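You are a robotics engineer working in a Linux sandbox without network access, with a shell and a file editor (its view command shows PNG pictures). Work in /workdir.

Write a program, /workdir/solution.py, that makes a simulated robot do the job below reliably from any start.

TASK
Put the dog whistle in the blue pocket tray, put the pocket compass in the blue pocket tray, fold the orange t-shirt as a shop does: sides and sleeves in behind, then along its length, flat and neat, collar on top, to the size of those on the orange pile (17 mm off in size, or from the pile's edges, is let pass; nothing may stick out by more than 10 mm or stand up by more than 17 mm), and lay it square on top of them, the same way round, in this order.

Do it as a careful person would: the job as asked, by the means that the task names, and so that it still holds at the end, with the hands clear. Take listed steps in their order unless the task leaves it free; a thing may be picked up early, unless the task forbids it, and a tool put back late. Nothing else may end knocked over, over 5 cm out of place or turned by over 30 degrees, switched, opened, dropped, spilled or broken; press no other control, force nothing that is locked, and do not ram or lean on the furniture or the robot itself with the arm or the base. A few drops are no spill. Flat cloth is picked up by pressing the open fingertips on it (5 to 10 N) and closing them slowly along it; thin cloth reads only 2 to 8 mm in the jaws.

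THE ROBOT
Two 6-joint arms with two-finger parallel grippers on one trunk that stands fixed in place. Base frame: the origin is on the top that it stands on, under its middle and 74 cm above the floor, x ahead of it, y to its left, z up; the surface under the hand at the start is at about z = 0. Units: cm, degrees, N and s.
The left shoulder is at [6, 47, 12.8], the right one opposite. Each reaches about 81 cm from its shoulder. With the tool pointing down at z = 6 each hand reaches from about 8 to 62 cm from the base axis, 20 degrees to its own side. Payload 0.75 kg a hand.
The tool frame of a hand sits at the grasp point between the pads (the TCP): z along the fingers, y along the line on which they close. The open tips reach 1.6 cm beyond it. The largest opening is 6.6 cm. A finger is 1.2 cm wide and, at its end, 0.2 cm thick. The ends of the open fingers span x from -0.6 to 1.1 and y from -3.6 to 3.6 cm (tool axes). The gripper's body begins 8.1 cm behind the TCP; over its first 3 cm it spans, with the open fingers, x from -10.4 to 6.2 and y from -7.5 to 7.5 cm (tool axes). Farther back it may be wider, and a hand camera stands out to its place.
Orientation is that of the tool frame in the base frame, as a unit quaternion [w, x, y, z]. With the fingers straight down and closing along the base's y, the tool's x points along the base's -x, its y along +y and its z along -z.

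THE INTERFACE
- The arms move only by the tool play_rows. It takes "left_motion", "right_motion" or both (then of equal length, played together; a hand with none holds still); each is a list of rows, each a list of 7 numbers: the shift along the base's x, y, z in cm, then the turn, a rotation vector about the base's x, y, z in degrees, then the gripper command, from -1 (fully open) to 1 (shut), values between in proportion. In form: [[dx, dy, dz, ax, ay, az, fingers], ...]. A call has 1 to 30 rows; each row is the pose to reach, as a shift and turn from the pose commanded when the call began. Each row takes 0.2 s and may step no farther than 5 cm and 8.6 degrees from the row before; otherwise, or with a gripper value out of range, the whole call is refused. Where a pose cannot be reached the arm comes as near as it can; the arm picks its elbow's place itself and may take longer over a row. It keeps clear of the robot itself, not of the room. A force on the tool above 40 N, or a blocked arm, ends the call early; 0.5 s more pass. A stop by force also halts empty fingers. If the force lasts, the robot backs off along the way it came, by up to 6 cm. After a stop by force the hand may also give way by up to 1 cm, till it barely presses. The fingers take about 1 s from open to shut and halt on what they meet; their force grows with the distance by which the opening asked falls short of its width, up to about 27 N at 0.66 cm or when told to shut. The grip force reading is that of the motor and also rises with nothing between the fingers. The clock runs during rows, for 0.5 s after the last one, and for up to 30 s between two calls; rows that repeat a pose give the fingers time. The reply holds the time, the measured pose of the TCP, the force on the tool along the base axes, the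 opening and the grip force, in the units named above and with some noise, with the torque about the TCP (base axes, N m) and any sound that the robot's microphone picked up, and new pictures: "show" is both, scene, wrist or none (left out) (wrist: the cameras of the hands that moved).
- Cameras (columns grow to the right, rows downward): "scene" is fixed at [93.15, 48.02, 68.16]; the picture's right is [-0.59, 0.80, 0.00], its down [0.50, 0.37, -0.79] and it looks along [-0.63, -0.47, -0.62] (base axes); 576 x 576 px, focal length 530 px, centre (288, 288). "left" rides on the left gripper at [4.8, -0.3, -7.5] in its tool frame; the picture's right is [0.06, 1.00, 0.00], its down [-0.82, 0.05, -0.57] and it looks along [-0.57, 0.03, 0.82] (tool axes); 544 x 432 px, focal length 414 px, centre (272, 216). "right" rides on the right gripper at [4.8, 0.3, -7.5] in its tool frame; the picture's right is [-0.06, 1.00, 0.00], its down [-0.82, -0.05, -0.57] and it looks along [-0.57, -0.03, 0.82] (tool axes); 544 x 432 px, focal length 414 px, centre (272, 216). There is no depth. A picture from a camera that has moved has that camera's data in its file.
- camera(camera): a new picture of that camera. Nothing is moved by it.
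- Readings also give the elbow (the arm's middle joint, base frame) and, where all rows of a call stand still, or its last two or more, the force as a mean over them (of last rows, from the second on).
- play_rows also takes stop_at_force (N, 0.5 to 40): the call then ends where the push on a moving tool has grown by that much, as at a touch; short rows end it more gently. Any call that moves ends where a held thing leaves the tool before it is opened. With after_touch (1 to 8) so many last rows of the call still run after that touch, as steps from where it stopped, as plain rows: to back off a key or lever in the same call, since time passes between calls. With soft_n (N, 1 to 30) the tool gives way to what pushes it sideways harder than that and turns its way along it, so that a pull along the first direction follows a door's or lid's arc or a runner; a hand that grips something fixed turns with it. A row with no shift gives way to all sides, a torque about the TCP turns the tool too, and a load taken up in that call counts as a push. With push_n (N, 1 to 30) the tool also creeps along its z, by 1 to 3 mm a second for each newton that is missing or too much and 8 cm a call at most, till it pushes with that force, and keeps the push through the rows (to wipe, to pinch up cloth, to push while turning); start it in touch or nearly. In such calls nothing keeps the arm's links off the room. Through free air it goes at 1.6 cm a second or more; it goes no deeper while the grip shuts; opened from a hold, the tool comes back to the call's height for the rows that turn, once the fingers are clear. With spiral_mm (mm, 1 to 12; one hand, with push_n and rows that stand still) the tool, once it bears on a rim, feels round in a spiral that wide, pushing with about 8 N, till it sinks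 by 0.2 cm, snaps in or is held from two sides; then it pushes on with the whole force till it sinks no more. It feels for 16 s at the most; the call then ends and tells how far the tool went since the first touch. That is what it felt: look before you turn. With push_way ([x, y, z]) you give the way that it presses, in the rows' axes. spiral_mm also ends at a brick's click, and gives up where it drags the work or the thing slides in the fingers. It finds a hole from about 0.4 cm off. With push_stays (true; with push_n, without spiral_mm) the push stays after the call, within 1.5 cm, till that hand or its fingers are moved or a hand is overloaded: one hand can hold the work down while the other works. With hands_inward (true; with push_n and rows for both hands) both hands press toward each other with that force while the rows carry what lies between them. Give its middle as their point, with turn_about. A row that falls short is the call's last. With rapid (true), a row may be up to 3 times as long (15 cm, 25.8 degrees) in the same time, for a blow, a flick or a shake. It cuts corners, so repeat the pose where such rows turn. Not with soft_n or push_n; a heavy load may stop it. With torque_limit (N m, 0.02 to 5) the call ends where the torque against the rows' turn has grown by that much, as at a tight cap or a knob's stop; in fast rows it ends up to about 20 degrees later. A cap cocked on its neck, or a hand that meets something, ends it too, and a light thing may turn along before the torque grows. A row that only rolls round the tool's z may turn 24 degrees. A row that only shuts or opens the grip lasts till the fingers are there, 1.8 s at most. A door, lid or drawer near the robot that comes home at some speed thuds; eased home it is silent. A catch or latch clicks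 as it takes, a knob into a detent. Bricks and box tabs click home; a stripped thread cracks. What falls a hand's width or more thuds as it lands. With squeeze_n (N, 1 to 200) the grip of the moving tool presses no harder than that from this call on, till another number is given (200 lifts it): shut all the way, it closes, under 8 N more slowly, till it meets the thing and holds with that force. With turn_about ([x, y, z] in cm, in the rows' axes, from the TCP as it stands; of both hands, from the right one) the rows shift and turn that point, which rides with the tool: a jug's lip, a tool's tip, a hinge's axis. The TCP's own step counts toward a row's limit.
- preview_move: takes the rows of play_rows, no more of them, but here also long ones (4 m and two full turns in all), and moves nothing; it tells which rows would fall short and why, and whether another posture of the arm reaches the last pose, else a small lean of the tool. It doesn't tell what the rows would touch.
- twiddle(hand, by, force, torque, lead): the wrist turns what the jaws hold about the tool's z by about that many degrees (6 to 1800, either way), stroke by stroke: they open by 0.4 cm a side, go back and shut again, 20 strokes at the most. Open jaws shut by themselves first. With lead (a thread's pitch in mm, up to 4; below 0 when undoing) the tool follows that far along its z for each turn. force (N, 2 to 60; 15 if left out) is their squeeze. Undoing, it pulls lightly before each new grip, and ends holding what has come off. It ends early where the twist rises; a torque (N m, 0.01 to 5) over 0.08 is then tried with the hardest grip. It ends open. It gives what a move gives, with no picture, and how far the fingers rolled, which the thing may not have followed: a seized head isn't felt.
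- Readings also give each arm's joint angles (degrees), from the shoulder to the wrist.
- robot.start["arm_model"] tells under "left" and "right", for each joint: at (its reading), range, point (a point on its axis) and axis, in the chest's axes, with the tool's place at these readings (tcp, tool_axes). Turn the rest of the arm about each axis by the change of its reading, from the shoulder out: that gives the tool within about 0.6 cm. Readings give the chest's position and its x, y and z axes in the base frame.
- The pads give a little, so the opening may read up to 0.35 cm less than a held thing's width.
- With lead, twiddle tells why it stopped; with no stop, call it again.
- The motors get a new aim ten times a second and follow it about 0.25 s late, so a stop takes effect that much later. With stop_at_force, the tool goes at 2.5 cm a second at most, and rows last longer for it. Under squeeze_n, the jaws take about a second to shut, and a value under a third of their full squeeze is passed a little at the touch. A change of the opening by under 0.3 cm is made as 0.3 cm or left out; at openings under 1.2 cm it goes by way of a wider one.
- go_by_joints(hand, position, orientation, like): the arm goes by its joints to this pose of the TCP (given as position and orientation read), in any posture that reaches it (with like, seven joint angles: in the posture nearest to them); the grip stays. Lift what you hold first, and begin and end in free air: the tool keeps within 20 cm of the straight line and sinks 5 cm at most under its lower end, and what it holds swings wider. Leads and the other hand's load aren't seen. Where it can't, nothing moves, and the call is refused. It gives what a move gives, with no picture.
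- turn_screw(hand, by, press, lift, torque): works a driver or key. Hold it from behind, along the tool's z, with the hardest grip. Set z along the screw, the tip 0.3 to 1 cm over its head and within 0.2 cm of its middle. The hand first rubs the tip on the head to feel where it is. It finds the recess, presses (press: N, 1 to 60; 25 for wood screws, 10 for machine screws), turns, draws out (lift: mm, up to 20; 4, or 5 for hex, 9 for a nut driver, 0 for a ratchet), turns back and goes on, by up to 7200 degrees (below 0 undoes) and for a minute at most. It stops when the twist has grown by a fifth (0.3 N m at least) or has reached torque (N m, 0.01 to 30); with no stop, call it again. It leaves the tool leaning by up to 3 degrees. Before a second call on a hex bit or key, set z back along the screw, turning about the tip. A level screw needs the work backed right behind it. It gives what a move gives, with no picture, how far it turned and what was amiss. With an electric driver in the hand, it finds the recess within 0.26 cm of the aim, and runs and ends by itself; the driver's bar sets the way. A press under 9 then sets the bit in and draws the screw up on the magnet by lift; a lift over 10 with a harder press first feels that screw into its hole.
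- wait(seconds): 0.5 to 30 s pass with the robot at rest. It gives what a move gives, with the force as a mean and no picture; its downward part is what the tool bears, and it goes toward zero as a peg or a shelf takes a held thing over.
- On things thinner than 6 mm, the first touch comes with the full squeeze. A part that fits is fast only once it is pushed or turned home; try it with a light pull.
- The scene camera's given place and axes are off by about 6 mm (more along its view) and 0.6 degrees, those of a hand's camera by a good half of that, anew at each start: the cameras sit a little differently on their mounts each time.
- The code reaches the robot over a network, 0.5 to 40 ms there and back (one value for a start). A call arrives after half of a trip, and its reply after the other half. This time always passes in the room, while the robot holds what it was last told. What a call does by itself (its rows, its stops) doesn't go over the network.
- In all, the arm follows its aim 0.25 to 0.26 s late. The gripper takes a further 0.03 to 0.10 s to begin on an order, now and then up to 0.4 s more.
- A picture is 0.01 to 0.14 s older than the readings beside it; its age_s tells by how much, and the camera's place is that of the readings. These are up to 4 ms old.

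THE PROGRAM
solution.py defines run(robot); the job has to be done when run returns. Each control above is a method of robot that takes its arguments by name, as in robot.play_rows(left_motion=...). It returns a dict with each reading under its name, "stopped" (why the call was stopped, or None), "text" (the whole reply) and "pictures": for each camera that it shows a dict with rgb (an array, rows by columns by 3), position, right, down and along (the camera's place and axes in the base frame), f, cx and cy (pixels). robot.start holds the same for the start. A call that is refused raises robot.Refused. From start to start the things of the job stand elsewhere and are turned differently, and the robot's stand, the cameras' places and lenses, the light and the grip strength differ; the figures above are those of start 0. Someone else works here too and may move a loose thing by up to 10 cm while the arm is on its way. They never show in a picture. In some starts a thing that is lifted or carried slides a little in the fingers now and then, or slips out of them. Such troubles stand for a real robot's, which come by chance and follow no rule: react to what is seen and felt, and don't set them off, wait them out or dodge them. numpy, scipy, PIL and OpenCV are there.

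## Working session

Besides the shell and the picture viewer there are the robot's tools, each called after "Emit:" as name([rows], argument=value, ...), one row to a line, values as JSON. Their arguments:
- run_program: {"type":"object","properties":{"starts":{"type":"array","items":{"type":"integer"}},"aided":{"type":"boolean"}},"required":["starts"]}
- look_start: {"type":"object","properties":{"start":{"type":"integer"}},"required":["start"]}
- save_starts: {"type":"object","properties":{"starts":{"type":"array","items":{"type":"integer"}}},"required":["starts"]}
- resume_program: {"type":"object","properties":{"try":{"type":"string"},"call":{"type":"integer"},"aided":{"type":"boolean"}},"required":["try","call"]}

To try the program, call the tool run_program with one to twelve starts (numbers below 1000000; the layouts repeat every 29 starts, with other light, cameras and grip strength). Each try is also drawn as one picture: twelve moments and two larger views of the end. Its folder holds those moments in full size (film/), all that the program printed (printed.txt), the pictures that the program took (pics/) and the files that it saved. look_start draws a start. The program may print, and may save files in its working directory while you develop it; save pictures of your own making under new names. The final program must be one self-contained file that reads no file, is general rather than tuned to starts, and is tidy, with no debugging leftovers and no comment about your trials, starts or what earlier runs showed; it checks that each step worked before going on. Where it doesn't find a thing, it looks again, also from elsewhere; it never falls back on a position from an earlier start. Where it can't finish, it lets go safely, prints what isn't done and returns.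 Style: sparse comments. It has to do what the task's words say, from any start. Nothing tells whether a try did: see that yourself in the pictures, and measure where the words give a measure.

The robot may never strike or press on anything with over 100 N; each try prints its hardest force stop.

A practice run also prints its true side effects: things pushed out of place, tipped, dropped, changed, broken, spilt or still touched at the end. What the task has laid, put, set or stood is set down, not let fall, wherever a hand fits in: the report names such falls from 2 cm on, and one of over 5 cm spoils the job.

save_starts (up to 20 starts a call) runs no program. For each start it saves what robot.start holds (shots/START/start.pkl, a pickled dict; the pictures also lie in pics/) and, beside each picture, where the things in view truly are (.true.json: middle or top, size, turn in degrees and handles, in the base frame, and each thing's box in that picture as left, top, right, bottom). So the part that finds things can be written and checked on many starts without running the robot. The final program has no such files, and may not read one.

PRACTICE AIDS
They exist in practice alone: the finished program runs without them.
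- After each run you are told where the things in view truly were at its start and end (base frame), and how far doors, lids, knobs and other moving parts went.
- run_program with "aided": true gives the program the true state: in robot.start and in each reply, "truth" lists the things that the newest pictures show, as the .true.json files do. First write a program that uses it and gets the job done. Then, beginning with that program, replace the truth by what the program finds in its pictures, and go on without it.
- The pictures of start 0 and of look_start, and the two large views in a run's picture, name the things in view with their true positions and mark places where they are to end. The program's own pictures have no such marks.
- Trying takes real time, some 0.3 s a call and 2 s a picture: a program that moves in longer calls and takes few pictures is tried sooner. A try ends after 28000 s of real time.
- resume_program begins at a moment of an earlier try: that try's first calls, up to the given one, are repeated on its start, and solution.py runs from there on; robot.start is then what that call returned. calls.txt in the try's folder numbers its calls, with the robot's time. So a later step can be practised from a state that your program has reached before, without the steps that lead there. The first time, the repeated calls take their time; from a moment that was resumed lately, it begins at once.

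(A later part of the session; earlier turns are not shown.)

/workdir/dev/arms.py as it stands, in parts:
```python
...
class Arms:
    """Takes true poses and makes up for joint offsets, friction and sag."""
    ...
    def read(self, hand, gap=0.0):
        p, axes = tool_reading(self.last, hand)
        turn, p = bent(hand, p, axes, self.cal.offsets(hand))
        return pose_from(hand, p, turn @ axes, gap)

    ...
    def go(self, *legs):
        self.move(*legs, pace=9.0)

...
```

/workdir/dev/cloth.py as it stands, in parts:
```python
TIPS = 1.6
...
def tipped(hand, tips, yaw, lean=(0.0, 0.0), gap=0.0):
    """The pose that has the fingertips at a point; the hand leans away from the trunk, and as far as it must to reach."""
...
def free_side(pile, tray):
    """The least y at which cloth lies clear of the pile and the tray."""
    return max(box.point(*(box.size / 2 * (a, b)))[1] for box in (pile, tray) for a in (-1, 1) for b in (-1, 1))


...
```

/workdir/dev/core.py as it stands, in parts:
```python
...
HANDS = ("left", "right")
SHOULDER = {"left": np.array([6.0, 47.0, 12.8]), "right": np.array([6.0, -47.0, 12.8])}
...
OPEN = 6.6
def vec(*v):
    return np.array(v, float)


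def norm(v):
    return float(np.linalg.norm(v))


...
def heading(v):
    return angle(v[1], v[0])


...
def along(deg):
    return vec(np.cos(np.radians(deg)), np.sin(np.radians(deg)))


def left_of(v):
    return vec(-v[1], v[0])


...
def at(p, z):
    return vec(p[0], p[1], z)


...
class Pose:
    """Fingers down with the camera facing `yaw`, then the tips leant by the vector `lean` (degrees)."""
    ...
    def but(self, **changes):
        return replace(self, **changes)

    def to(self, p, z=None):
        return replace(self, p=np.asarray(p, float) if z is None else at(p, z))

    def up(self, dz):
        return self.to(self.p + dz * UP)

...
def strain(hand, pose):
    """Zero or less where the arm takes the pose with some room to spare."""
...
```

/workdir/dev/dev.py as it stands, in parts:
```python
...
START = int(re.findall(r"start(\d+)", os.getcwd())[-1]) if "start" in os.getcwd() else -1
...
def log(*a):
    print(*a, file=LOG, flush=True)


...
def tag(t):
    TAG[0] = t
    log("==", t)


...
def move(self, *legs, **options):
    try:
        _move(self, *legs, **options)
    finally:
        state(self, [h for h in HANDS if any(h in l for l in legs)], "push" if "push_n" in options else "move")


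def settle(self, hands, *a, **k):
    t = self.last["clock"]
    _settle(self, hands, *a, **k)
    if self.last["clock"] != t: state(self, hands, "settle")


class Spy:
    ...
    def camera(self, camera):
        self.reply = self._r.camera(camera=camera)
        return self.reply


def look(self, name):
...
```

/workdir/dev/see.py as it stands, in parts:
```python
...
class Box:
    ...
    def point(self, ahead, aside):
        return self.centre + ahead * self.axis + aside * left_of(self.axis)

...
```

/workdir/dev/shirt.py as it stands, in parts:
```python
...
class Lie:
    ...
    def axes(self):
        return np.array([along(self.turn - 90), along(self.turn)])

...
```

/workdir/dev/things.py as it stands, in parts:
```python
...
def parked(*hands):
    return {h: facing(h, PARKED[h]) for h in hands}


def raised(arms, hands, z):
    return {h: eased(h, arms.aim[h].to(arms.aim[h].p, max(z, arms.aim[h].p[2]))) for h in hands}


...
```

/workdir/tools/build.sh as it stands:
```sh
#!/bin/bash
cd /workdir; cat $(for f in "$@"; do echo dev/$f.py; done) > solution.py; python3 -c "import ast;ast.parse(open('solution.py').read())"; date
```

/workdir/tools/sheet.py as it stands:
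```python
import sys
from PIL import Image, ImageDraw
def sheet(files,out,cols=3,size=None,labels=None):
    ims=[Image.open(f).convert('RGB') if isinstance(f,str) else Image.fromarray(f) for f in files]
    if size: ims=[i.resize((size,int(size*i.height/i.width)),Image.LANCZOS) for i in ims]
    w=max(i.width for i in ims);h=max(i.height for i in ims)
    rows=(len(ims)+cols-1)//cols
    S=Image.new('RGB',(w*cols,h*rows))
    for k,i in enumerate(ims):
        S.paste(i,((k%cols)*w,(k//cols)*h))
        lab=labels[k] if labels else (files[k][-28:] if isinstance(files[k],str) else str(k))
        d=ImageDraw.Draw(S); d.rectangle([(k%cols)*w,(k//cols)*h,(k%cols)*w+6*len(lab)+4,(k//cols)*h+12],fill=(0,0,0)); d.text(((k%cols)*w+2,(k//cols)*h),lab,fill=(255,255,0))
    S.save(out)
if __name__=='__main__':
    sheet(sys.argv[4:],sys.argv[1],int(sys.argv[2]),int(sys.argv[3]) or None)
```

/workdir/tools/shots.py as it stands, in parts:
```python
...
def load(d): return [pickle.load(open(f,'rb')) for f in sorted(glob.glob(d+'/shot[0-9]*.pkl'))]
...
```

View /workdir/view/a.png

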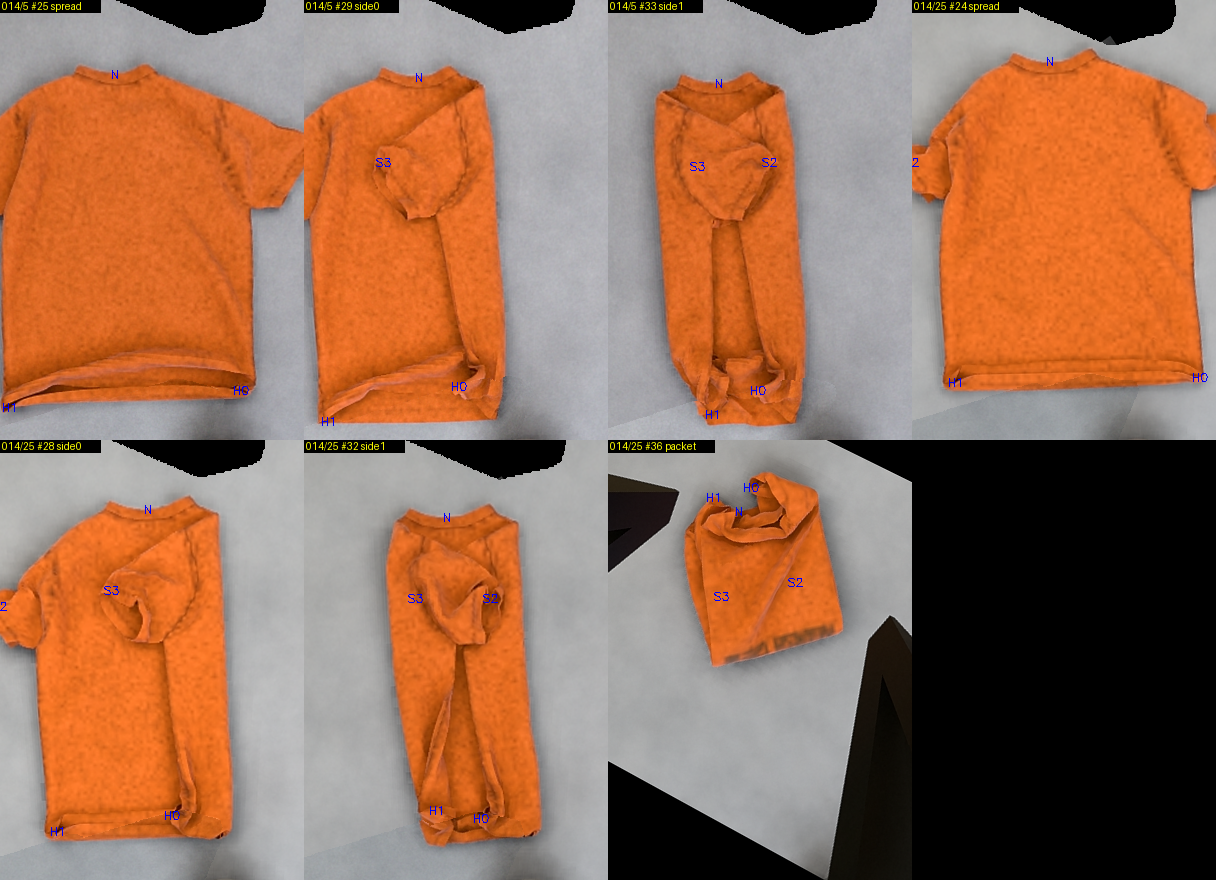

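View /workdir/view/b.png

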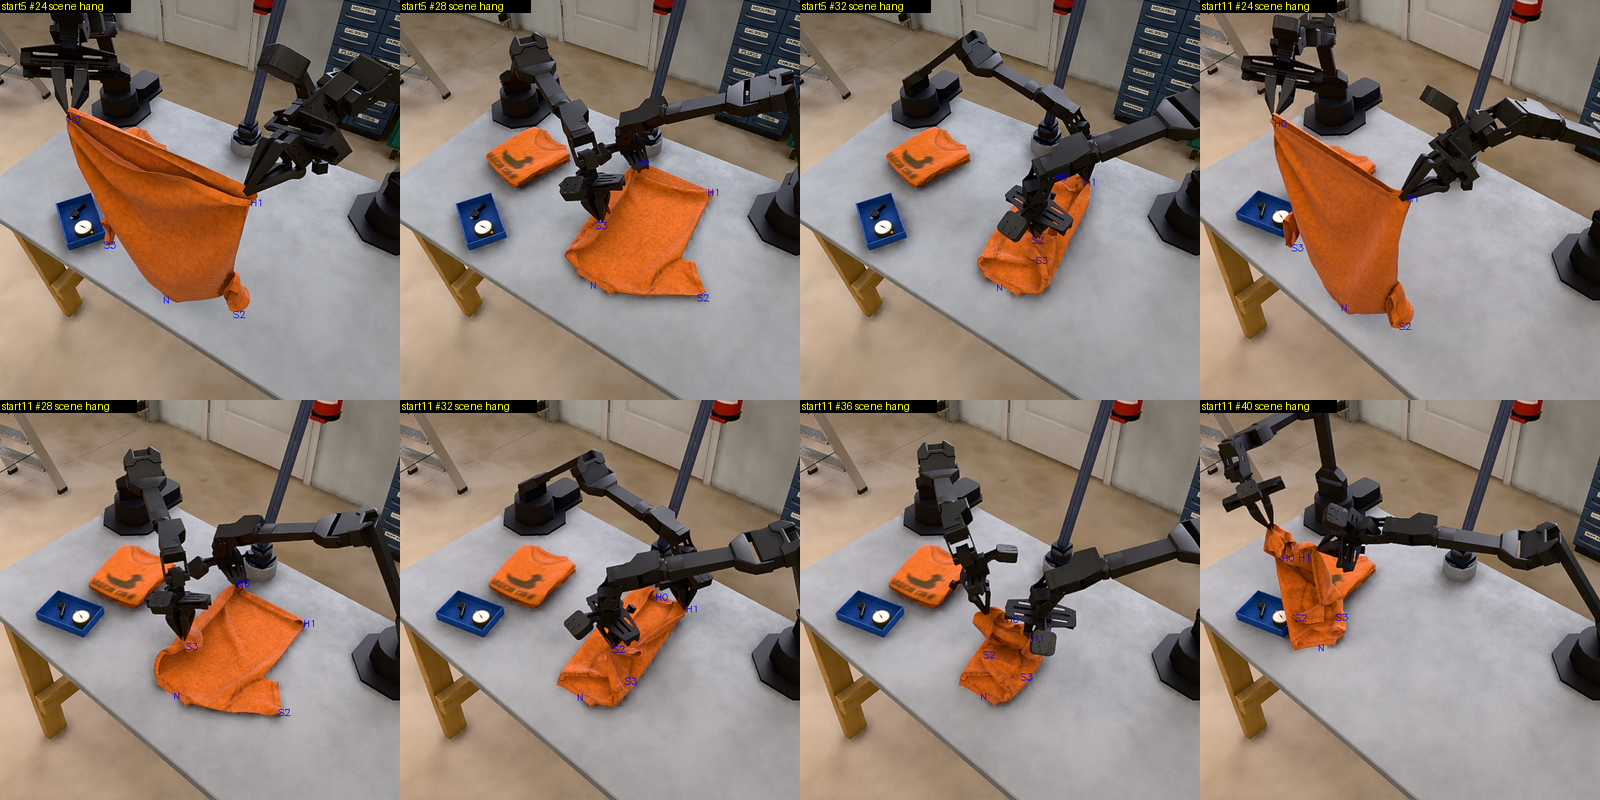

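```bash
cd /workdir; cat > solution.py <<'E'
import time
def run(robot):
    print("begin", time.time() % 10000)
    for i in range(12):
        robot.camera(camera="scene")
    print("end", time.time() % 10000)
E
python - <<'E'
import pickle
d=pickle.load(open('shots/0/start.pkl','rb'))
for j in d['arm_model']['left']['joints'] if 'joints' in d['arm_model']['left'] else d['arm_model']['left'].items(): print(j)
s=pickle.load(open('runs/014_start25/shot037.pkl','rb'))
for t in s['truth']:
    if 'shirt' in t['name']: print(t)
E
head -12 runs/014_start0/calls.txt | cut -c1-150
```

```text
('at', [39.06, 1.26, 0.0, 88.35, 0.0, 91.02, 38.94])
('range', [[-175.0, 175.0], [-104.0, 70.0], [0.0, 0.0], [2.0, 178.0], [-175.0, 175.0], [-105.0, 126.0], [-175.0, 175.0]])
('point', [[6.0, 47.0, -4.8], [6.0, 47.0, 0.0], [6.0, 47.0, 0.0], [11.13, 42.83, 29.87], [26.66, 30.23, 30.0], [34.43, 23.93, 30.07], [34.34, 24.0, 19.6]])
('axis', [[0.0, 0.0, -1.0], [0.6302, 0.7764, 0.0], [0.0, 0.0, 0.0], [0.6302, 0.7764, 0.0], [-0.7764, 0.6302, -0.0069], [0.6302, 0.7764, 0.0], [0.0084, -0.0069, 0.9999]])
('slides', [False, False, False, False, False, False, False])
('tcp', [34.27, 24.06, 10.1])
('tool_axes', [[-1.0, 0.0014, 0.0077], [0.0014, 1.0, 0.0068], [-0.0076, 0.0069, -0.9999]])
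{'name': 'orange t-shirt', 'centre': [42.5, 8.7, 1.6], 'corners': [[53.2, 2.9, 2.2], [50.8, 16.9, 0.2], [32.3, 14.8, 2.5], [36.3, -0.8, 2.4]], 'top_z': 5.2, 'own_corners': [[54.1, 10.4, 0.7], [52.9, 15.0, 0.2], [42.2, 4.8, 1.1], [40.5, 14.0, 1.1]], 'lies_open': 0.23, 'neck': [51.1, 11.4, 0.2]}
{'name': 'folded orange t-shirt', 'centre': [29.8, -26.2, 3.1], 'size': [18.9, 22.9, 2.1], 'yaw': 103.0, 'tilt': 0, 'foot_top_z': [2.1, 4.2]}
{'name': 'folded orange t-shirt', 'centre': [28.8, -27.4, 1.0], 'size': [18.9, 22.9, 2.1], 'yaw': 100.0, 'tilt': 0, 'foot_top_z': [-0.2, 2.2]}
1 1.6 s play_rows
2 2.6 s wait
3 2.7 s camera
4 2.8 s camera
5 5.5 s play_rows
6 6.5 s wait
7 6.6 s camera
8 6.7 s camera
9 8.4 s play_rows
10 9.4 s wait
11 9.4 s camera
12 9.6 s camera
```

Emit:
resume_program(try="014_start0", call=2)

```text
start 0: the program ran to its end; ended at 3 s after 12 calls; force stops 0; side effects: none; picture: runs/015_start0/film.png
truly, at the start (base frame, cm): dog whistle middle [50.6, -10.0, 0.9], turned -24.0 degrees; blue pocket tray top [51.2, -25.1, 0.4], turned 71.0 degrees; pocket compass middle [43.4, 0.5, 0.9], turned -152.0 degrees; orange t-shirt middle [43.9, 33.8, 2.2], its own corners (two of the hem, then the upper outer ends) [[48.2, 31.9, 0.1], [44.6, 35.2, 2.2], [52.4, 27.4, 0.3], [46.9, 41.3, 0.1]], the middle of its top edge [34.1, 25.8, 0.4], 24% lying open; folded orange t-shirt middle [24.2, -27.4, 3.1], turned 77.0 degrees; folded orange t-shirt middle [23.3, -27.3, 1.0], turned 75.0 degrees; pocket tray middle [51.2, -25.1, 1.4], turned 71.0 degrees
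truly, at the end (base frame, cm): dog whistle middle [50.6, -10.0, 0.9], turned -24.0 degrees; blue pocket tray top [51.2, -25.1, 0.4], turned 71.0 degrees; pocket compass middle [43.4, 0.5, 0.9], turned -152.0 degrees; orange t-shirt middle [43.9, 33.8, 2.2], its own corners (two of the hem, then the upper outer ends) [[48.2, 31.9, 0.1], [44.6, 35.2, 2.2], [52.4, 27.4, 0.3], [46.9, 41.3, 0.1]], the middle of its top edge [34.1, 25.8, 0.4], 24% lying open; folded orange t-shirt middle [24.2, -27.4, 3.1], turned 77.0 degrees; folded orange t-shirt middle [23.3, -27.3, 1.0], turned 75.0 degrees; pocket tray middle [51.2, -25.1, 1.4], turned 71.0 degrees
begin 8821.026563167572
end 8834.828867673874
```

Emit:
resume_program(try="014_start5", call=2)

```text
start 5: the program ran to its end; ended at 3 s after 12 calls; force stops 0; side effects: none; picture: runs/016_start5/film.png
truly, at the start (base frame, cm): dog whistle middle [41.4, -6.8, 0.9], turned 159.0 degrees; blue pocket tray top [51.0, -23.0, 0.4], turned 57.0 degrees; pocket compass middle [47.0, 5.7, 0.9], turned 15.0 degrees; orange t-shirt middle [43.4, 36.5, 2.2], its own corners (two of the hem, then the upper outer ends) [[46.8, 33.4, 0.1], [44.5, 37.7, 2.2], [49.3, 27.6, 0.3], [48.7, 42.6, 0.1]], the middle of its top edge [31.5, 32.3, 0.4], 24% lying open; folded orange t-shirt middle [24.8, -27.7, 3.1], turned 75.0 degrees; pocket tray middle [51.0, -23.0, 1.4], turned 57.0 degrees; folded orange t-shirt middle [23.9, -27.7, 1.0], turned 72.0 degrees
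truly, at the end (base frame, cm): dog whistle middle [41.4, -6.8, 0.9], turned 159.0 degrees; blue pocket tray top [51.0, -23.0, 0.4], turned 57.0 degrees; pocket compass middle [47.0, 5.7, 0.9], turned 15.0 degrees; orange t-shirt middle [43.4, 36.5, 2.2], its own corners (two of the hem, then the upper outer ends) [[46.8, 33.4, 0.1], [44.5, 37.7, 2.2], [49.3, 27.6, 0.3], [48.7, 42.6, 0.1]], the middle of its top edge [31.5, 32.3, 0.4], 24% lying open; folded orange t-shirt middle [24.8, -27.7, 3.1], turned 75.0 degrees; folded orange t-shirt middle [23.9, -27.7, 1.0], turned 72.0 degrees; pocket tray middle [51.0, -23.0, 1.4], turned 57.0 degrees
begin 8879.507737874985
end 8893.679339170456
```

```bash
cd /workdir; for k in 5 26 25; do echo "--- $k"; grep -A1 '^==' runs/014_start$k/log.txt | grep -v '^--' | awk '/^==/{t=$2;next}{print t,$1,$2}' | tr '\n' ';'; echo; grep 'shot.*spread\|shot.*side' runs/014_start$k/log.txt; done; grep -n ' 18[0-9]\.\| 19[0-9]\.' runs/014_start5/calls.txt | head -20
```

```text
--- 5
cal t=1.9 r=3;stow t=58.9 r=293;flat0 t=101.7 r=357;bundle t=122.8 r=621;flat1 t=140.8 r=861;flat2 t=161.3 r=1028;hang shot 24;spread t=184.7 r=1222;hang shot 28;side0 t=208.5 r=1367;hang shot 32;side1 t=234.2 r=1559;
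   shot 25 left spread t=185.7
   shot 26 right spread t=189.3
   shot 27 scene spread t=189.3
   shot 29 left side0 t=209.5
   shot 30 right side0 t=214.4
   shot 31 scene side0 t=214.4
   shot 33 left side1 t=235.2
   shot 34 right side1 t=238.8
   shot 35 scene side1 t=238.8
--- 26
cal t=2.1 r=4;stow t=57.9 r=286;flat0 t=124.4 r=387;bundle t=148.3 r=648;flat1 t=166.1 r=869;hang shot 27;spread t=193.7 r=1087;hang shot 31;
   shot 28 left spread t=194.7
   shot 29 right spread t=198.5
   shot 30 scene spread t=198.5
--- 25
cal t=1.6 r=3;stow t=56.8 r=268;flat0 t=107.4 r=344;bundle t=130.4 r=589;flat1 t=148.1 r=793;hang shot 23;spread t=173.0 r=985;hang shot 27;side0 t=195.5 r=1145;hang shot 31;side1 t=218.4 r=1245;hang shot 35;packet t=240.8 r=1502;
   shot 24 left spread t=174.0
   shot 25 right spread t=177.6
   shot 26 scene spread t=177.6
   shot 28 left side0 t=196.5
   shot 29 right side0 t=200.2
   shot 30 scene side0 t=200.2
   shot 32 left side1 t=219.4
   shot 33 right side1 t=223.1
   shot 34 scene side1 t=223.1
91:91 180.1 s play_rows
92:92 181.8 s play_rows
93:93 184.7 s play_rows
94:94 185.7 s wait
95:95 185.7 s camera
96:96 188.2 s play_rows
97:97 189.3 s wait
98:98 189.3 s camera
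99:99 189.6 s camera
100:100 194.2 s play_rows
101:101 194.9 s play_rows
102:102 197.9 s play_rows
```

```bash
cd /workdir; cat dev/things.py; cat tools/mock2.py; cat tools/mock.py
```

```text
PARKED = {"left": vec(24, 42, 32), "right": vec(24, -40, 32)}


def other(hand):
    return HANDS[hand == "left"]


def parked(*hands):
    return {h: facing(h, PARKED[h]) for h in hands}


def raised(arms, hands, z):
    return {h: eased(h, arms.aim[h].to(arms.aim[h].p, max(z, arms.aim[h].p[2]))) for h in hands}


def survey(arms, hand, target, distance=60):
    arms.go(raised(arms, [hand], 16), {hand: view_pose(hand, target, distance, arms.aim[hand])})
    return arms.look(hand)


def first_look(arms):
    """Pictures from many postures, for the calibration and for finding the things."""
    shots = [Shot(name, arms.robot.start) for name in arms.robot.start["pictures"]]
    rng = np.random.default_rng(0)
    stations = [((22, 17, 20), 70), ((42, 17, 22), -100), ((30, 16, 24), -10)]
    for attempt in range(3):
        for (x, y, z), roll in stations:
            spots = {h: vec(x, y * side, z) for h, side in zip(HANDS, (1, -1))}
            arms.go({h: facing(h, p, bearing(h, p) + roll * np.sign(p[1])) for h, p in spots.items()})
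            shots += [arms.look(h) for h in HANDS]
        if attempt == 0:
            arms.go({h: view_pose(h, vec(30, 30 * side), 58, arms.aim[h]) for h, side in zip(HANDS, (1, -1))})
            shots += [arms.look(name) for name in (*HANDS, "scene")]
            for h in HANDS:
                shots.append(survey(arms, h, vec(34, 0), 56))
                arms.go(parked(h))
        arms.calibrate(shots)
        if max(arms.cal.tip_doubt(h) for h in HANDS) < 0.35:
            break
        stations = [(rng.uniform((18, 15, 18), (42, 20, 30)), rng.uniform(-100, 100)) for _ in range(3)]
    return shots


def search(arms, kind, table):
    for spot in ((36, -8), (36, -34), (44, -20), (24, 10), (44, 12)):
        cells = agreed([survey(arms, "right", vec(*spot), 52)], kind, table)
        if cells is not None:
            return cells
    raise Unfinished(f"the {kind} is not to be seen")


def close_look(arms, kind, guess, table):
    """Looks at the thing from near by, and searches for it if it has gone."""
    for _ in range(3):
        if guess is None:
            guess = middle(search(arms, kind, table))
        for distance in (42, 52) if kind == "tray" else (27,):
            shot = survey(arms, "right", guess, distance)
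            found = [c for c in sightings(shot, kind) if table.holds(middle(c))]
            if found:
                return shot, min(found, key=lambda c: norm(middle(c) - guess))
        guess = None
    raise Unfinished(f"the {kind} is not to be seen from near by")


def square_lean(hand, p, yaw, gap):
    """The pose with the least lean that keeps both fingertips at one height."""
    poses = [Pose(p, yaw, lean * along(yaw), gap) for lean in sorted(range(-28, 49, 2), key=abs)]
    return min(poses, key=lambda q: max(0, strain(hand, q)))


def grasp_for(shot, cells):
    depth = blur(ndimage.distance_transform_edt(cells), 1)
    centre = GRID[depth > depth.max() - 0.5].mean(0)
    own = GRID[cells] - centre
    busy = shot.cam.plan((shot.dark() | shot.brass() | shot.blue()) & ~shot.hidden(), 1.0) > 0.5
    others = GRID[busy & ~grown(cells, 5)] - centre
    best = (np.inf, None)
    for roll in range(-90, 91, 10):
        yaw = bearing("right", centre) + roll
        across = left_of(along(yaw))
        span = (own @ across)[np.abs(own @ along(yaw)) < 1.1]
        gap = min(OPEN, np.ptp(span) + 2.4)
        pose = square_lean("right", at(centre, 1.9), yaw, gap)
        crowd = ((np.abs(others @ along(yaw)) < 1.6) & (np.abs(others @ across) < gap / 2 + 1.2)).sum()
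        cost = np.ptp(span) + 0.1 * crowd + max(0, strain("right", pose)) + 0.03 * norm(pose.lean) + 0.003 * abs(roll)
        best = min(best, (cost, pose), key=lambda b: b[0])
    return best[1]


def pick_up(arms, kind, guess, table):
    shot, cells = close_look(arms, kind, guess, table)
    pose = grasp_for(shot, cells)
    arms.go({"right": pose.up(6)}, {"right": pose.up(2.6), "pace": 3})
    arms.settle(["right"], 0.25, (1, 1, 0))
    arms.move({"right": pose, "rows": 2})
    arms.settle(["right"], 0.3)
    shut = pose.but(gap=0)
    arms.move({"right": shut}, {"right": shut.up(10)})
    return pose, GRID[cells]


def put_in_tray(arms, grasp, outline, tray, end):
    """Sets the held thing down at one end of the tray; false if it was lost on the way."""
    best = (np.inf, None)
    width = arms.gap("right")
    for turn in range(-170, 171, 10):
        spin = turned((0, 0, turn))[:2, :2]
        lean = spin @ grasp.lean * min(1, 24 / (norm(grasp.lean) + 1e-6))
        fingers = np.outer((-1, 1), left_of(along(grasp.yaw))) * (width / 2 + 1.5)
        body = np.vstack([outline - grasp.p[:2], fingers]) @ spin.T
        local = tray.local(body + tray.centre)
        low, high = local.min(0), local.max(0)
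        spot = tray.point(*(vec(end * tray.size[0] * 0.22, 0) - (low + high) / 2))
        pose = Pose(at(spot, grasp.p[2] + 0.5), grasp.yaw + turn, lean, 0)
        cost = (high - low)[0] + 2 * max(0, (high - low)[1] - tray.size[1] + 2) + max(0, strain("right", pose))
        best = min(best, (cost + 0.02 * abs(wrap(pose.yaw - bearing("right", spot))), pose), key=lambda b: b[0])
    pose = best[1]
    arms.go({"right": pose.up(9)}, {"right": pose.up(3.5), "pace": 3})
    if arms.gap("right") < 0.25:
        return False
    arms.settle(["right"], 0.3, (1, 1, 0))
    arms.move({"right": pose, "rows": 3})
    arms.settle(["right"], 0.4)
    loose = pose.but(gap=min(OPEN, arms.gap("right") + 1.2))
    arms.move({"right": loose, "rows": 2}, {"right": loose.up(9)})
    return True


def in_tray(shot, kind, tray):
    inside = tray.outside(shot.cam.ground(np.stack(np.mgrid[:shot.grey.shape[0], :shot.grey.shape[1]][::-1], -1), 1.5)) < 0
    plain = np.abs(shot.tint).max(-1) < 0.25
    looks = (plain & (shot.grey < -0.45) if kind == "whistle" else shot.brass() | (plain & (shot.grey > -0.1)))
    cells = shot.cam.plan(grown(looks & inside, -1), 1.5) > 0.5
    return cells.sum() * CELL ** 2 > (1.2 if kind == "whistle" else 7)


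def stow(arms, shots, table):
    found = {kind: agreed(shots, kind, table) for kind in ("whistle", "compass", "tray")}
    places = {kind: None if cells is None else middle(cells) for kind, cells in found.items()}

    def see_tray():
        shot, cells = close_look(arms, "tray", places["tray"], table)
        places["tray"] = middle(cells)
        return shot, box_round(GRID[cells])

    for kind, end in (("whistle", -1), ("compass", 1)):
        for _ in range(5):
            tray = see_tray()[1]
            tray = replace(tray, axis=tray.axis * np.sign(tray.axis @ found.setdefault("axis", tray.axis)))
            grasp, outline = pick_up(arms, kind, places[kind], table)
            places[kind] = grasp.p[:2]
            if arms.gap("right") > 0.25:
                put_in_tray(arms, grasp, outline, tray, end)
            shot, tray = see_tray()
            if in_tray(shot, kind, tray):
                break
        else:
            raise Unfinished(f"the {kind} is not in the tray")
    return tray

"""Dry run of the cloth steps on made-up outlines: exec'd with G = solution globals."""
import sys, os, runpy, numpy as np, cv2
sys.path.insert(0,'/workdir/tools')
from mock import Mock
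k=int(sys.argv[1]) if len(sys.argv)>1 else 0
os.makedirs(f'/tmp/m/start{k}',exist_ok=True); os.chdir(f'/tmp/m/start{k}')
G={'__name__':'sol'}; exec(open('/workdir/solution.py').read(),G); globals().update({a:b for a,b in G.items() if a!='__name__'})
G['Calibration'].fit=lambda *a:None
G['state']=lambda *a:None
def fake(poly,ink=20):
    s=Sheet.__new__(Sheet); m=np.zeros(GRID.shape[:2],np.uint8)
    cv2.fillPoly(m,[np.int32(np.round((poly-CORNER)/CELL))[:,::-1]],1)
    s.cells=m>0; s.points,s.normals,_=resampled(poly); s.ink=ink; s.gaps=np.array([[-99,0.]]); s.cut=0; s.area=m.sum()*CELL**2
    return s
FULL=np.vstack([HALF,HALF[-2:0:-1]*(-1,1)])
def fresh(): return Arms(Spy(Mock(k,G)))
"""Kinematic stand-in for the robot: checks row limits and reach. Pictures are the start's scene picture warped on the table plane."""
import pickle, json, numpy as np, sys, runpy, time, cv2
from scipy.spatial.transform import Rotation as Rot
class Mock:
    class Refused(Exception): pass
    def __init__(s,k,G):
        s.start=pickle.load(open(f'/workdir/shots/{k}/start.pkl','rb')); s.G=G
        s.start['truth']=json.load(open(f'/workdir/shots/{k}/pics/000_scene.true.json'))['things']
        s.st={k:v for k,v in s.start.items() if k!='pictures'}
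    def camera(s,camera):
        pic=s.start['pictures'][camera]
        if camera!='scene':
            p0,A0=s.G['tool_reading'](s.start,camera);p,A=s.G['tool_reading'](s.st,camera);R=A@A0.T
            pic={**pic,'position':p+R@(pic['position']-p0),**{k:R@pic[k] for k in('right','down','along')}}
            c=s.G['Shot'](camera,{**s.st,'pictures':{camera:pic}}).given;sc=s.G['Shot']('scene',s.start)
            u=np.clip(sc.given.pixel(c.ground(np.stack(np.mgrid[:432,:544][::-1],-1)),0),-9,9999).astype(np.float32)
            pic['rgb']=cv2.remap(sc.rgb,u[...,0],u[...,1],cv2.INTER_LINEAR)
        return {'pictures':{camera:pic},'truth':s.start['truth']}
    def wait(s,seconds): s.st={**s.st,'clock':round(s.st['clock']+seconds,1)};return s.st
    def play_rows(s,**kw):
        st=dict(s.st); st['text']='';k=3 if kw.get('rapid') else 1
        for h in('left','right'):
            m=kw.get(h+'_motion')
            if not m: continue
            assert len(m)<=30
            p0=np.array(st[h+'_position']);w,x,y,z=st[h+'_orientation'];r0=Rot.from_quat([x,y,z,w]);pp,rp=p0,r0
            for r in m:
                p=p0+r[:3];R=Rot.from_rotvec(r[3:6],degrees=True)*r0
                assert np.linalg.norm(p-pp)<=5*k and np.degrees((R*rp.inv()).magnitude())<=8.6*k,(h,r)
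                q=s.G['pose_from'](h,p,R.as_matrix(),0); sn=s.G['strain'](h,q)
                if sn>3: print('   strain',h,round(sn),p,np.round(s.G['joints'](h,q)))
                pp,rp=p,R
            x,y,z,w=rp.as_quat(); st[h+'_position']=list(pp); st[h+'_orientation']=[w,x,y,z]; st[h+'_grip_width']=round(max(.3,3.3*(1-m[-1][6])),2); n=len(m)
        st['clock']=round(st['clock']+.2*n+.5,1); s.st=st; return st
if __name__=='__main__':
    import os; os.makedirs('/tmp/m/start%s'%sys.argv[1],exist_ok=True); os.chdir('/tmp/m/start%s'%sys.argv[1])
    G=runpy.run_path('/workdir/solution.py'); G['Calibration'].fit=lambda *a:None; G['Calibration'].tip_doubt=lambda *a:0
    G['run'](Mock(int(sys.argv[1]),G))
```

```bash
cd /workdir; cat > /tmp/t1.py <<'E'
exec(open('/workdir/tools/lib.py').read())
import json
def things(k):
    T={}
    for f in sorted(glob.glob(f'/workdir/shots/{k}/pics/*.true.json')):
        for t in json.load(open(f))['things']:
            T[(t['name'],round(t.get('centre',t.get('top',[0,0,0]))[2]))]=t
    return list(T.values())
L={}
for k in range(29):
    T=things(k);P=sorted([t for t in T if t['name'].startswith('folded')],key=lambda t:-t['centre'][2]);tr=[t for t in T if t['name']=='pocket tray']
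    if not P: print(k,'none');continue
    p=Box(vec(*P[0]['centre'][:2]),along(P[0]['yaw']-90),vec(22.9,18.9))
    t=Box(vec(*tr[0]['centre'][:2]),along(tr[0]['yaw']),vec(*tr[0]['size'][:2])) if tr else None
    L[k]=(vars(p),t and vars(t))
    s=''
    for h,side in zip(HANDS,(1,-1)):
        inward=-side*left_of(p.axis);g=p.point(-7,side*7.5);ok=[]
        for tilt in range(-30,61,10):
            best=99
            for yaw in (heading(p.axis),heading(p.axis)-side*180):
                q=Pose(at(g,5.5),yaw,tilt*inward,0);q=q.to(at(g,5.5)-TIPS*q.axes()[:,2]);best=min(best,strain(h,q))
            if best<=2: ok.append(tilt)
        s+=f' {h[0]} {g.round()} d={norm(g-SHOULDER[h][:2]):.0f} tilts {ok[:1]+ok[-1:]}'
    print(k,p.centre.round(),round(heading(p.axis)),'tray',t and t.centre.round(),'free',t and round(free_side(p,t)),s)
pickle.dump(L,open('/workdir/tools/layouts.pkl','wb'))
E
OMP_NUM_THREADS=1 python /tmp/t1.py
```

```text
0 [ 24. -27.] -13 tray [ 51. -25.] free -16  l [ 19. -19.] d=67 tilts [30, 60] r [ 16. -33.] d=17 tilts [-30, -10]
1 [ 33. -49.] 5 tray None free None  l [ 25. -42.] d=91 tilts [] r [ 26. -57.] d=23 tilts [-30, 60]
2 [ 29. -32.] -16 tray [ 52. -32.] free -20  l [ 25. -23.] d=72 tilts [60, 60] r [ 21. -37.] d=17 tilts [-30, -10]
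3 [ 32. -48.] 11 tray [ 53. -46.] free -37  l [ 23. -42.] d=91 tilts [] r [ 26. -57.] d=22 tilts [-30, 60]
4 [ 30. -40.] -24 tray None free None  l [ 27. -30.] d=80 tilts [] r [ 21. -44.] d=15 tilts [-30, -30]
5 [ 25. -28.] -15 tray [ 51. -23.] free -14  l [ 20. -19.] d=67 tilts [30, 60] r [ 16. -33.] d=17 tilts [-30, -10]
6 [ 24. -28.] -20 tray [ 46. -23.] free -15  l [ 20. -19.] d=67 tilts [40, 60] r [ 15. -33.] d=17 tilts [-30, -10]
7 [ 32. -28.] -30 tray [ 54. -26.] free -14  l [ 29. -18.] d=69 tilts [60, 60] r [ 22. -31.] d=22 tilts [-30, 10]
8 [ 31. -31.] -16 tray [ 52. -32.] free -19  l [ 26. -22.] d=72 tilts [60, 60] r [ 22. -37.] d=19 tilts [-30, 0]
9 [ 23. -27.] -18 tray [ 50. -25.] free -15  l [ 19. -18.] d=66 tilts [30, 60] r [ 14. -32.] d=17 tilts [-30, -10]
10 [ 24. -28.] -11 tray [ 49. -31.] free -17  l [ 19. -20.] d=68 tilts [40, 60] r [ 16. -34.] d=16 tilts [-30, -20]
11 [ 28. -25.] 12 tray [ 49. -27.] free -13  l [ 19. -19.] d=67 tilts [30, 50] r [ 22. -34.] d=21 tilts [-30, 60]
12 [ 15. -28.] -24 tray [ 41. -25.] free -15  l [ 12. -18.] d=65 tilts [30, 60] r [  6. -32.] d=15 tilts [-30, -20]
13 [  6. -24.] -5 tray [ 28. -37.] free -14  l [ -0. -16.] d=63 tilts [] r [ -1. -31.] d=18 tilts [-30, -10]
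14 [ 16. -22.] -17 tray [ 40. -37.] free -10  l [ 12. -13.] d=61 tilts [10, 50] r [  8. -28.] d=19 tilts [-30, 0]
15 [ 31. -31.] 12 tray [ 54. -27.] free -19  l [ 22. -25.] d=74 tilts [50, 50] r [ 25. -40.] d=21 tilts [-30, 60]
16 [ 22. -26.] -4 tray [ 50. -32.] free -15  l [ 16. -18.] d=65 tilts [30, 50] r [ 14. -33.] d=17 tilts [-30, -10]
17 none
18 [ 31. -37.] 12 tray [ 53. -32.] free -24  l [ 22. -31.] d=80 tilts [] r [ 25. -46.] d=19 tilts [-30, 60]
19 [ 30. -28.] 30 tray None free None  l [ 20. -25.] d=73 tilts [50, 60] r [ 27. -38.] d=23 tilts [-30, 60]
20 [ 21. -23.] -14 tray [ 47. -30.] free -11  l [ 16. -14.] d=62 tilts [20, 50] r [ 12. -29.] d=19 tilts [-30, 0]
21 [ 31. -27.] 3 tray [ 52. -28.] free -17  l [ 24. -20.] d=69 tilts [40, 60] r [ 25. -35.] d=22 tilts [-30, 60]
22 [ 30. -27.] 13 tray [ 51. -30.] free -15  l [ 22. -21.] d=70 tilts [40, 50] r [ 25. -36.] d=22 tilts [-30, 60]
23 [ 11. -21.] 18 tray [ 37. -21.] free -9  l [  2. -16.] d=64 tilts [] r [  7. -31.] d=16 tilts [-30, -20]
24 [ 32. -52.] -3 tray [ 53. -48.] free -39  l [ 25. -45.] d=93 tilts [] r [ 24. -60.] d=22 tilts [-30, 60]
25 [ 30. -26.] 13 tray [ 52. -32.] free -14  l [ 21. -20.] d=69 tilts [40, 50] r [ 25. -35.] d=22 tilts [-30, 60]
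26 [ 29. -24.] -3 tray [ 52. -29.] free -14  l [ 22. -16.] d=65 tilts [30, 50] r [ 21. -31.] d=22 tilts [-30, 20]
27 [ 22. -27.] 22 tray [ 47. -33.] free -14  l [ 13. -23.] d=70 tilts [40, 40] r [ 19. -37.] d=16 tilts [-30, -30]
28 [ 31. -45.] -2 tray [ 52. -45.] free -35  l [ 24. -37.] d=86 tilts [] r [ 24. -52.] d=19 tilts [0, 60]
```

```bash
cd /workdir
cat > dev/e13.py <<'E'


def piles(A):
    A.look('scene')
    T = sorted([t for t in A.truth if t['name'].startswith('folded')], key=lambda t: -t['centre'][2])
    log('* piles', [(t['centre'], t['yaw'], t['tilt']) for t in T])
    return Box(vec(*T[0]["centre"][:2]), along(T[0]["yaw"] - 90), vec(22.9, 18.9))


def trial(robot):
    A = Arms(Spy(robot))
    tag('pile')
    A.go(parked(*HANDS))
    pile = piles(A)
    side = left_of(pile.axis)
    force = (4, 8, 14)[START % 3]
    spot = pile.point(1, 0)
    pose = tipped('right', at(spot, 4.2), heading(pile.axis), gap=OPEN)
    log('* force', force, pose)
    A.go({'right': pose.up(8)}, {'right': pose.up(2), 'pace': 3})
    end = pose.to(pose.p + at(14 * side, 0)).but(yaw=pose.yaw + 15)
    A.move({'right': pose, 'rows': 6}, {'right': end, 'pace': 1.2}, push_n=force, push_way=[0, 0, -1])
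    A.go(raised(A, ['right'], 18), parked('right'))
    log('* wanted', pile.centre + 14 * side, heading(pile.axis) + 105)
    pile = piles(A)
    side = left_of(pile.axis)
    pose = tipped('right', at(pile.point(0, 12), 0.9), heading(pile.axis) + 90, -20 * side, gap=OPEN)
    log('* push', pose, strain('right', pose))
    A.go({'right': pose.up(10)}, {'right': pose, 'pace': 3})
    A.settle(['right'])
    A.move({'right': pose.to(pose.p - at(12.5 * side, 0)), 'pace': 1.2})
    A.move({'right': pose.to(pose.p - at(9 * side, 0))})
    A.go(raised(A, ['right'], 18), parked('right'))
    log('* wanted', pile.centre - 10 * side)
    piles(A)
E
tools/build.sh core cal arms see things shirt cloth fold dev e13; python tools/mock.py 21 2>&1 | tail -12 | cut -c1-200
```

```text
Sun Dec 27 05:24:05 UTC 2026
 t=9.3 r=1 move r p=[ 23.2 -40.7  32.7] e=[-0.8 -0.7  0.7] tr=[0.5 0.2 0.4] F=[1. 0. 1.] w=6.6
* wanted [ 30.4 -13. ] 108.0
   shot 1 scene pile t=9.8
* piles [([31.1, -27.0, 3.1], 93.0, 0), ([30.0, -27.6, 1.0], 91.0, 0)]
* push Pose(p=array([ 30.4, -14.5,   2.4]), yaw=93.0, lean=array([  1., -20.]), gap=6.6) -34.3378003878867
 t=12.1 r=1 move r p=[ 30.5 -14.6   2.3] e=[ 0.  -0.1 -0.1] tr=[0.5 0.2 0.4] F=[1. 0. 1.] w=6.6
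 t=14.8 r=1 move r p=[ 31.5 -27.1   3.1] e=[ 0.4 -0.1  0.7] tr=[0.5 0.2 0.4] F=[1. 0. 1.] w=6.6
 t=15.5 r=1 move r p=[ 31.3 -23.1   2.5] e=[0.4 0.3 0.1] tr=[0.5 0.2 0.4] F=[1. 0. 1.] w=6.6
 t=17.4 r=1 move r p=[ 23.6 -40.4  32.6] e=[-0.4 -0.4  0.6] tr=[0.7 0.4 0.2] F=[1. 0. 1.] w=6.6
* wanted [ 31.6 -37. ]
   shot 2 scene pile t=17.9
* piles [([31.1, -27.0, 3.1], 93.0, 0), ([30.0, -27.6, 1.0], 91.0, 0)]
```

Emit:
run_program(starts=[21,22,26,3,1,11], aided=true)

```text
start 21: the program ran to its end; ended at 22 s after 14 calls; force stops 0; side effects: none; picture: runs/017_start21/film.png
truly, at the start (base frame, cm): dog whistle middle [31.5, -5.3, 0.9], turned -116.0 degrees; blue pocket tray top [51.6, -28.5, 0.4], turned 73.0 degrees; pocket compass middle [48.3, 11.0, 0.9], turned 47.0 degrees; orange t-shirt middle [38.0, 36.8, 2.2], its own corners (two of the hem, then the upper outer ends) [[42.1, 34.7, 0.1], [38.7, 38.3, 2.2], [46.1, 29.9, 0.3], [41.4, 44.2, 0.1]], the middle of its top edge [27.7, 29.4, 0.4], 24% lying open; folded orange t-shirt middle [31.1, -27.0, 3.1], turned 93.0 degrees; folded orange t-shirt middle [30.0, -27.6, 1.0], turned 91.0 degrees; pocket tray middle [51.6, -28.5, 1.4], turned 73.0 degrees
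truly, at the end (base frame, cm): dog whistle middle [35.6, -14.6, 0.9], turned -174.0 degrees; blue pocket tray top [51.6, -28.5, 0.4], turned 73.0 degrees; pocket compass middle [48.3, 11.0, 0.9], turned 47.0 degrees; orange t-shirt middle [38.0, 36.8, 2.2], its own corners (two of the hem, then the upper outer ends) [[42.1, 34.7, 0.1], [38.7, 38.3, 2.2], [46.1, 29.9, 0.3], [41.4, 44.2, 0.1]], the middle of its top edge [27.7, 29.4, 0.4], 24% lying open; folded orange t-shirt middle [33.4, -24.4, 3.1], turned 103.0 degrees; folded orange t-shirt middle [32.1, -25.6, 1.0], turned 97.0 degrees; pocket tray middle [51.6, -28.5, 1.4], turned 73.0 degrees

start 22: the program ran to its end; ended at 22 s after 14 calls; force stops 0; side effects: youth pile was pushed out of place; picture: runs/017_start22/film.png
truly, at the start (base frame, cm): dog whistle middle [50.6, 2.1, 0.9], turned 96.0 degrees; blue pocket tray top [51.2, -29.9, 0.4], turned 88.0 degrees; pocket compass middle [43.5, -2.5, 0.9], turned 146.0 degrees; orange t-shirt middle [39.4, 28.1, 2.2], its own corners (two of the hem, then the upper outer ends) [[43.1, 25.4, 0.1], [40.3, 29.4, 2.2], [46.5, 20.1, 0.3], [43.8, 34.9, 0.1]], the middle of its top edge [28.2, 22.1, 0.4], 24% lying open; folded orange t-shirt middle [30.1, -26.9, 3.1], turned 103.0 degrees; folded orange t-shirt middle [29.0, -28.1, 1.0], turned 100.0 degrees; pocket tray middle [51.2, -29.9, 1.4], turned 88.0 degrees
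truly, at the end (base frame, cm): dog whistle middle [50.6, 2.1, 0.9], turned 96.0 degrees; blue pocket tray top [51.2, -29.9, 0.4], turned 88.0 degrees; pocket compass middle [43.5, -2.5, 0.9], turned 146.0 degrees; orange t-shirt middle [39.4, 28.1, 2.2], its own corners (two of the hem, then the upper outer ends) [[43.1, 25.4, 0.1], [40.3, 29.4, 2.2], [46.5, 20.1, 0.3], [43.8, 34.9, 0.1]], the middle of its top edge [28.2, 22.1, 0.4], 24% lying open; folded orange t-shirt middle [31.8, -21.8, 3.1], turned 120.0 degrees; folded orange t-shirt middle [31.0, -22.0, 1.0], turned 119.0 degrees; pocket tray middle [51.2, -29.9, 1.4], turned 88.0 degrees

start 26: the program ran to its end; ended at 22 s after 16 calls; force stops 0; side effects: none; picture: runs/017_start26/film.png
truly, at the start (base frame, cm): dog whistle middle [54.9, -11.5, 0.9], turned 106.0 degrees; blue pocket tray top [51.5, -28.7, 0.4], turned 99.0 degrees; pocket compass middle [41.0, 1.8, 0.9], turned 126.0 degrees; orange t-shirt middle [38.0, 42.4, 2.2], its own corners (two of the hem, then the upper outer ends) [[42.2, 40.6, 0.1], [38.5, 43.9, 2.2], [46.6, 36.1, 0.3], [40.8, 50.0, 0.1]], the middle of its top edge [28.3, 34.2, 0.4], 24% lying open; folded orange t-shirt middle [28.7, -23.6, 3.1], turned 87.0 degrees; folded orange t-shirt middle [27.7, -23.7, 1.0], turned 85.0 degrees; pocket tray middle [51.5, -28.7, 1.4], turned 99.0 degrees
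truly, at the end (base frame, cm): dog whistle middle [54.9, -11.5, 0.9], turned 106.0 degrees; blue pocket tray top [51.5, -28.7, 0.4], turned 99.0 degrees; pocket compass middle [41.0, 1.8, 0.9], turned 126.0 degrees; orange t-shirt middle [38.0, 42.4, 2.2], its own corners (two of the hem, then the upper outer ends) [[42.2, 40.6, 0.1], [38.5, 43.9, 2.2], [46.6, 36.1, 0.3], [40.8, 50.0, 0.1]], the middle of its top edge [28.3, 34.2, 0.4], 24% lying open; folded orange t-shirt middle [32.7, -21.5, 3.1], turned 104.0 degrees; folded orange t-shirt middle [31.4, -22.3, 1.0], turned 103.0 degrees; pocket tray middle [51.5, -28.7, 1.4], turned 99.0 degrees

start 3: the program ran to its end; ended at 21 s after 15 calls; force stops 0; side effects: none; picture: runs/017_start3/film.png
truly, at the start (base frame, cm): dog whistle middle [34.3, -31.4, 0.9], turned -172.0 degrees; blue pocket tray top [53.2, -45.6, 0.4], turned 96.0 degrees; pocket compass middle [43.5, -10.2, 0.9], turned -25.0 degrees; orange t-shirt middle [39.5, 13.8, 2.2], its own corners (two of the hem, then the upper outer ends) [[43.9, 12.7, 0.1], [39.8, 15.3, 2.2], [48.9, 8.8, 0.3], [41.2, 21.7, 0.1]], the middle of its top edge [31.1, 4.3, 0.4], 24% lying open; folded orange t-shirt middle [31.7, -48.0, 3.1], turned 101.0 degrees; folded orange t-shirt middle [30.6, -49.3, 1.0], turned 98.0 degrees; pocket tray middle [53.2, -45.6, 1.4], turned 96.0 degrees
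truly, at the end (base frame, cm): dog whistle middle [31.5, -23.9, 0.9], turned -158.0 degrees; blue pocket tray top [53.2, -45.6, 0.4], turned 96.0 degrees; pocket compass middle [43.5, -10.2, 0.9], turned -25.0 degrees; orange t-shirt middle [39.5, 13.8, 2.2], its own corners (two of the hem, then the upper outer ends) [[43.9, 12.7, 0.1], [39.8, 15.3, 2.2], [48.9, 8.8, 0.3], [41.2, 21.7, 0.1]], the middle of its top edge [31.1, 4.3, 0.4], 24% lying open; folded orange t-shirt middle [33.6, -44.5, 3.1], turned 115.0 degrees; folded orange t-shirt middle [32.8, -44.6, 1.0], turned 115.0 degrees; pocket tray middle [53.2, -45.6, 1.4], turned 96.0 degrees

start 1: the program ran to its end; ended at 20 s after 14 calls; force stops 0; side effects: none; picture: runs/017_start1/film.png
truly, at the start (base frame, cm): dog whistle middle [38.3, -20.2, 0.9], turned 29.0 degrees; blue pocket tray top [53.9, -47.3, 0.4], turned 95.0 degrees; pocket compass middle [45.4, -15.8, 0.9], turned 99.0 degrees; orange t-shirt middle [32.9, 16.7, 2.2], its own corners (two of the hem, then the upper outer ends) [[36.9, 14.5, 0.1], [33.6, 18.1, 2.2], [40.8, 9.6, 0.3], [36.5, 24.0, 0.1]], the middle of its top edge [22.4, 9.5, 0.4], 24% lying open; folded orange t-shirt middle [32.8, -49.3, 3.1], turned 95.0 degrees; folded orange t-shirt middle [31.6, -50.0, 1.0], turned 93.0 degrees
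truly, at the end (base frame, cm): dog whistle middle [38.3, -20.2, 0.9], turned 29.0 degrees; blue pocket tray top [53.9, -47.3, 0.4], turned 95.0 degrees; pocket compass middle [45.4, -15.8, 0.9], turned 99.0 degrees; orange t-shirt middle [32.9, 16.7, 2.2], its own corners (two of the hem, then the upper outer ends) [[36.9, 14.5, 0.1], [33.6, 18.1, 2.2], [40.8, 9.6, 0.3], [36.5, 24.0, 0.1]], the middle of its top edge [22.4, 9.5, 0.4], 24% lying open; folded orange t-shirt middle [35.6, -45.8, 3.1], turned 110.0 degrees; folded orange t-shirt middle [34.5, -46.2, 1.0], turned 110.0 degrees; pocket tray middle [53.9, -47.3, 1.4], turned 95.0 degrees

start 11: the program ran to its end; ended at 22 s after 16 calls; force stops 0; side effects: youth pile was pushed out of place; picture: runs/017_start11/film.png
truly, at the start (base frame, cm): dog whistle middle [46.1, -6.5, 0.9], turned 118.0 degrees; blue pocket tray top [49.3, -26.6, 0.4], turned 106.0 degrees; pocket compass middle [35.6, 3.6, 0.9], turned -170.0 degrees; orange t-shirt middle [36.6, 30.8, 2.2], its own corners (two of the hem, then the upper outer ends) [[40.8, 29.0, 0.1], [37.1, 32.3, 2.2], [45.2, 24.6, 0.3], [39.4, 38.4, 0.1]], the middle of its top edge [26.9, 22.6, 0.4], 24% lying open; folded orange t-shirt middle [27.7, -24.9, 3.1], turned 102.0 degrees; folded orange t-shirt middle [26.7, -26.1, 1.0], turned 100.0 degrees; pocket tray middle [49.3, -26.6, 1.4], turned 106.0 degrees
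truly, at the end (base frame, cm): dog whistle middle [46.1, -6.5, 0.9], turned 118.0 degrees; blue pocket tray top [50.2, -27.7, 0.4], turned 108.0 degrees; pocket compass middle [35.6, 3.6, 0.9], turned -170.0 degrees; orange t-shirt middle [36.6, 30.8, 2.2], its own corners (two of the hem, then the upper outer ends) [[40.8, 29.0, 0.1], [37.1, 32.3, 2.2], [45.2, 24.6, 0.3], [39.4, 38.4, 0.1]], the middle of its top edge [26.9, 22.6, 0.4], 24% lying open; folded orange t-shirt middle [29.9, -19.8, 3.1], turned 119.0 degrees; folded orange t-shirt middle [29.0, -20.1, 1.0], turned 119.0 degrees; pocket tray middle [50.2, -27.7, 1.4], turned 108.0 degrees
```

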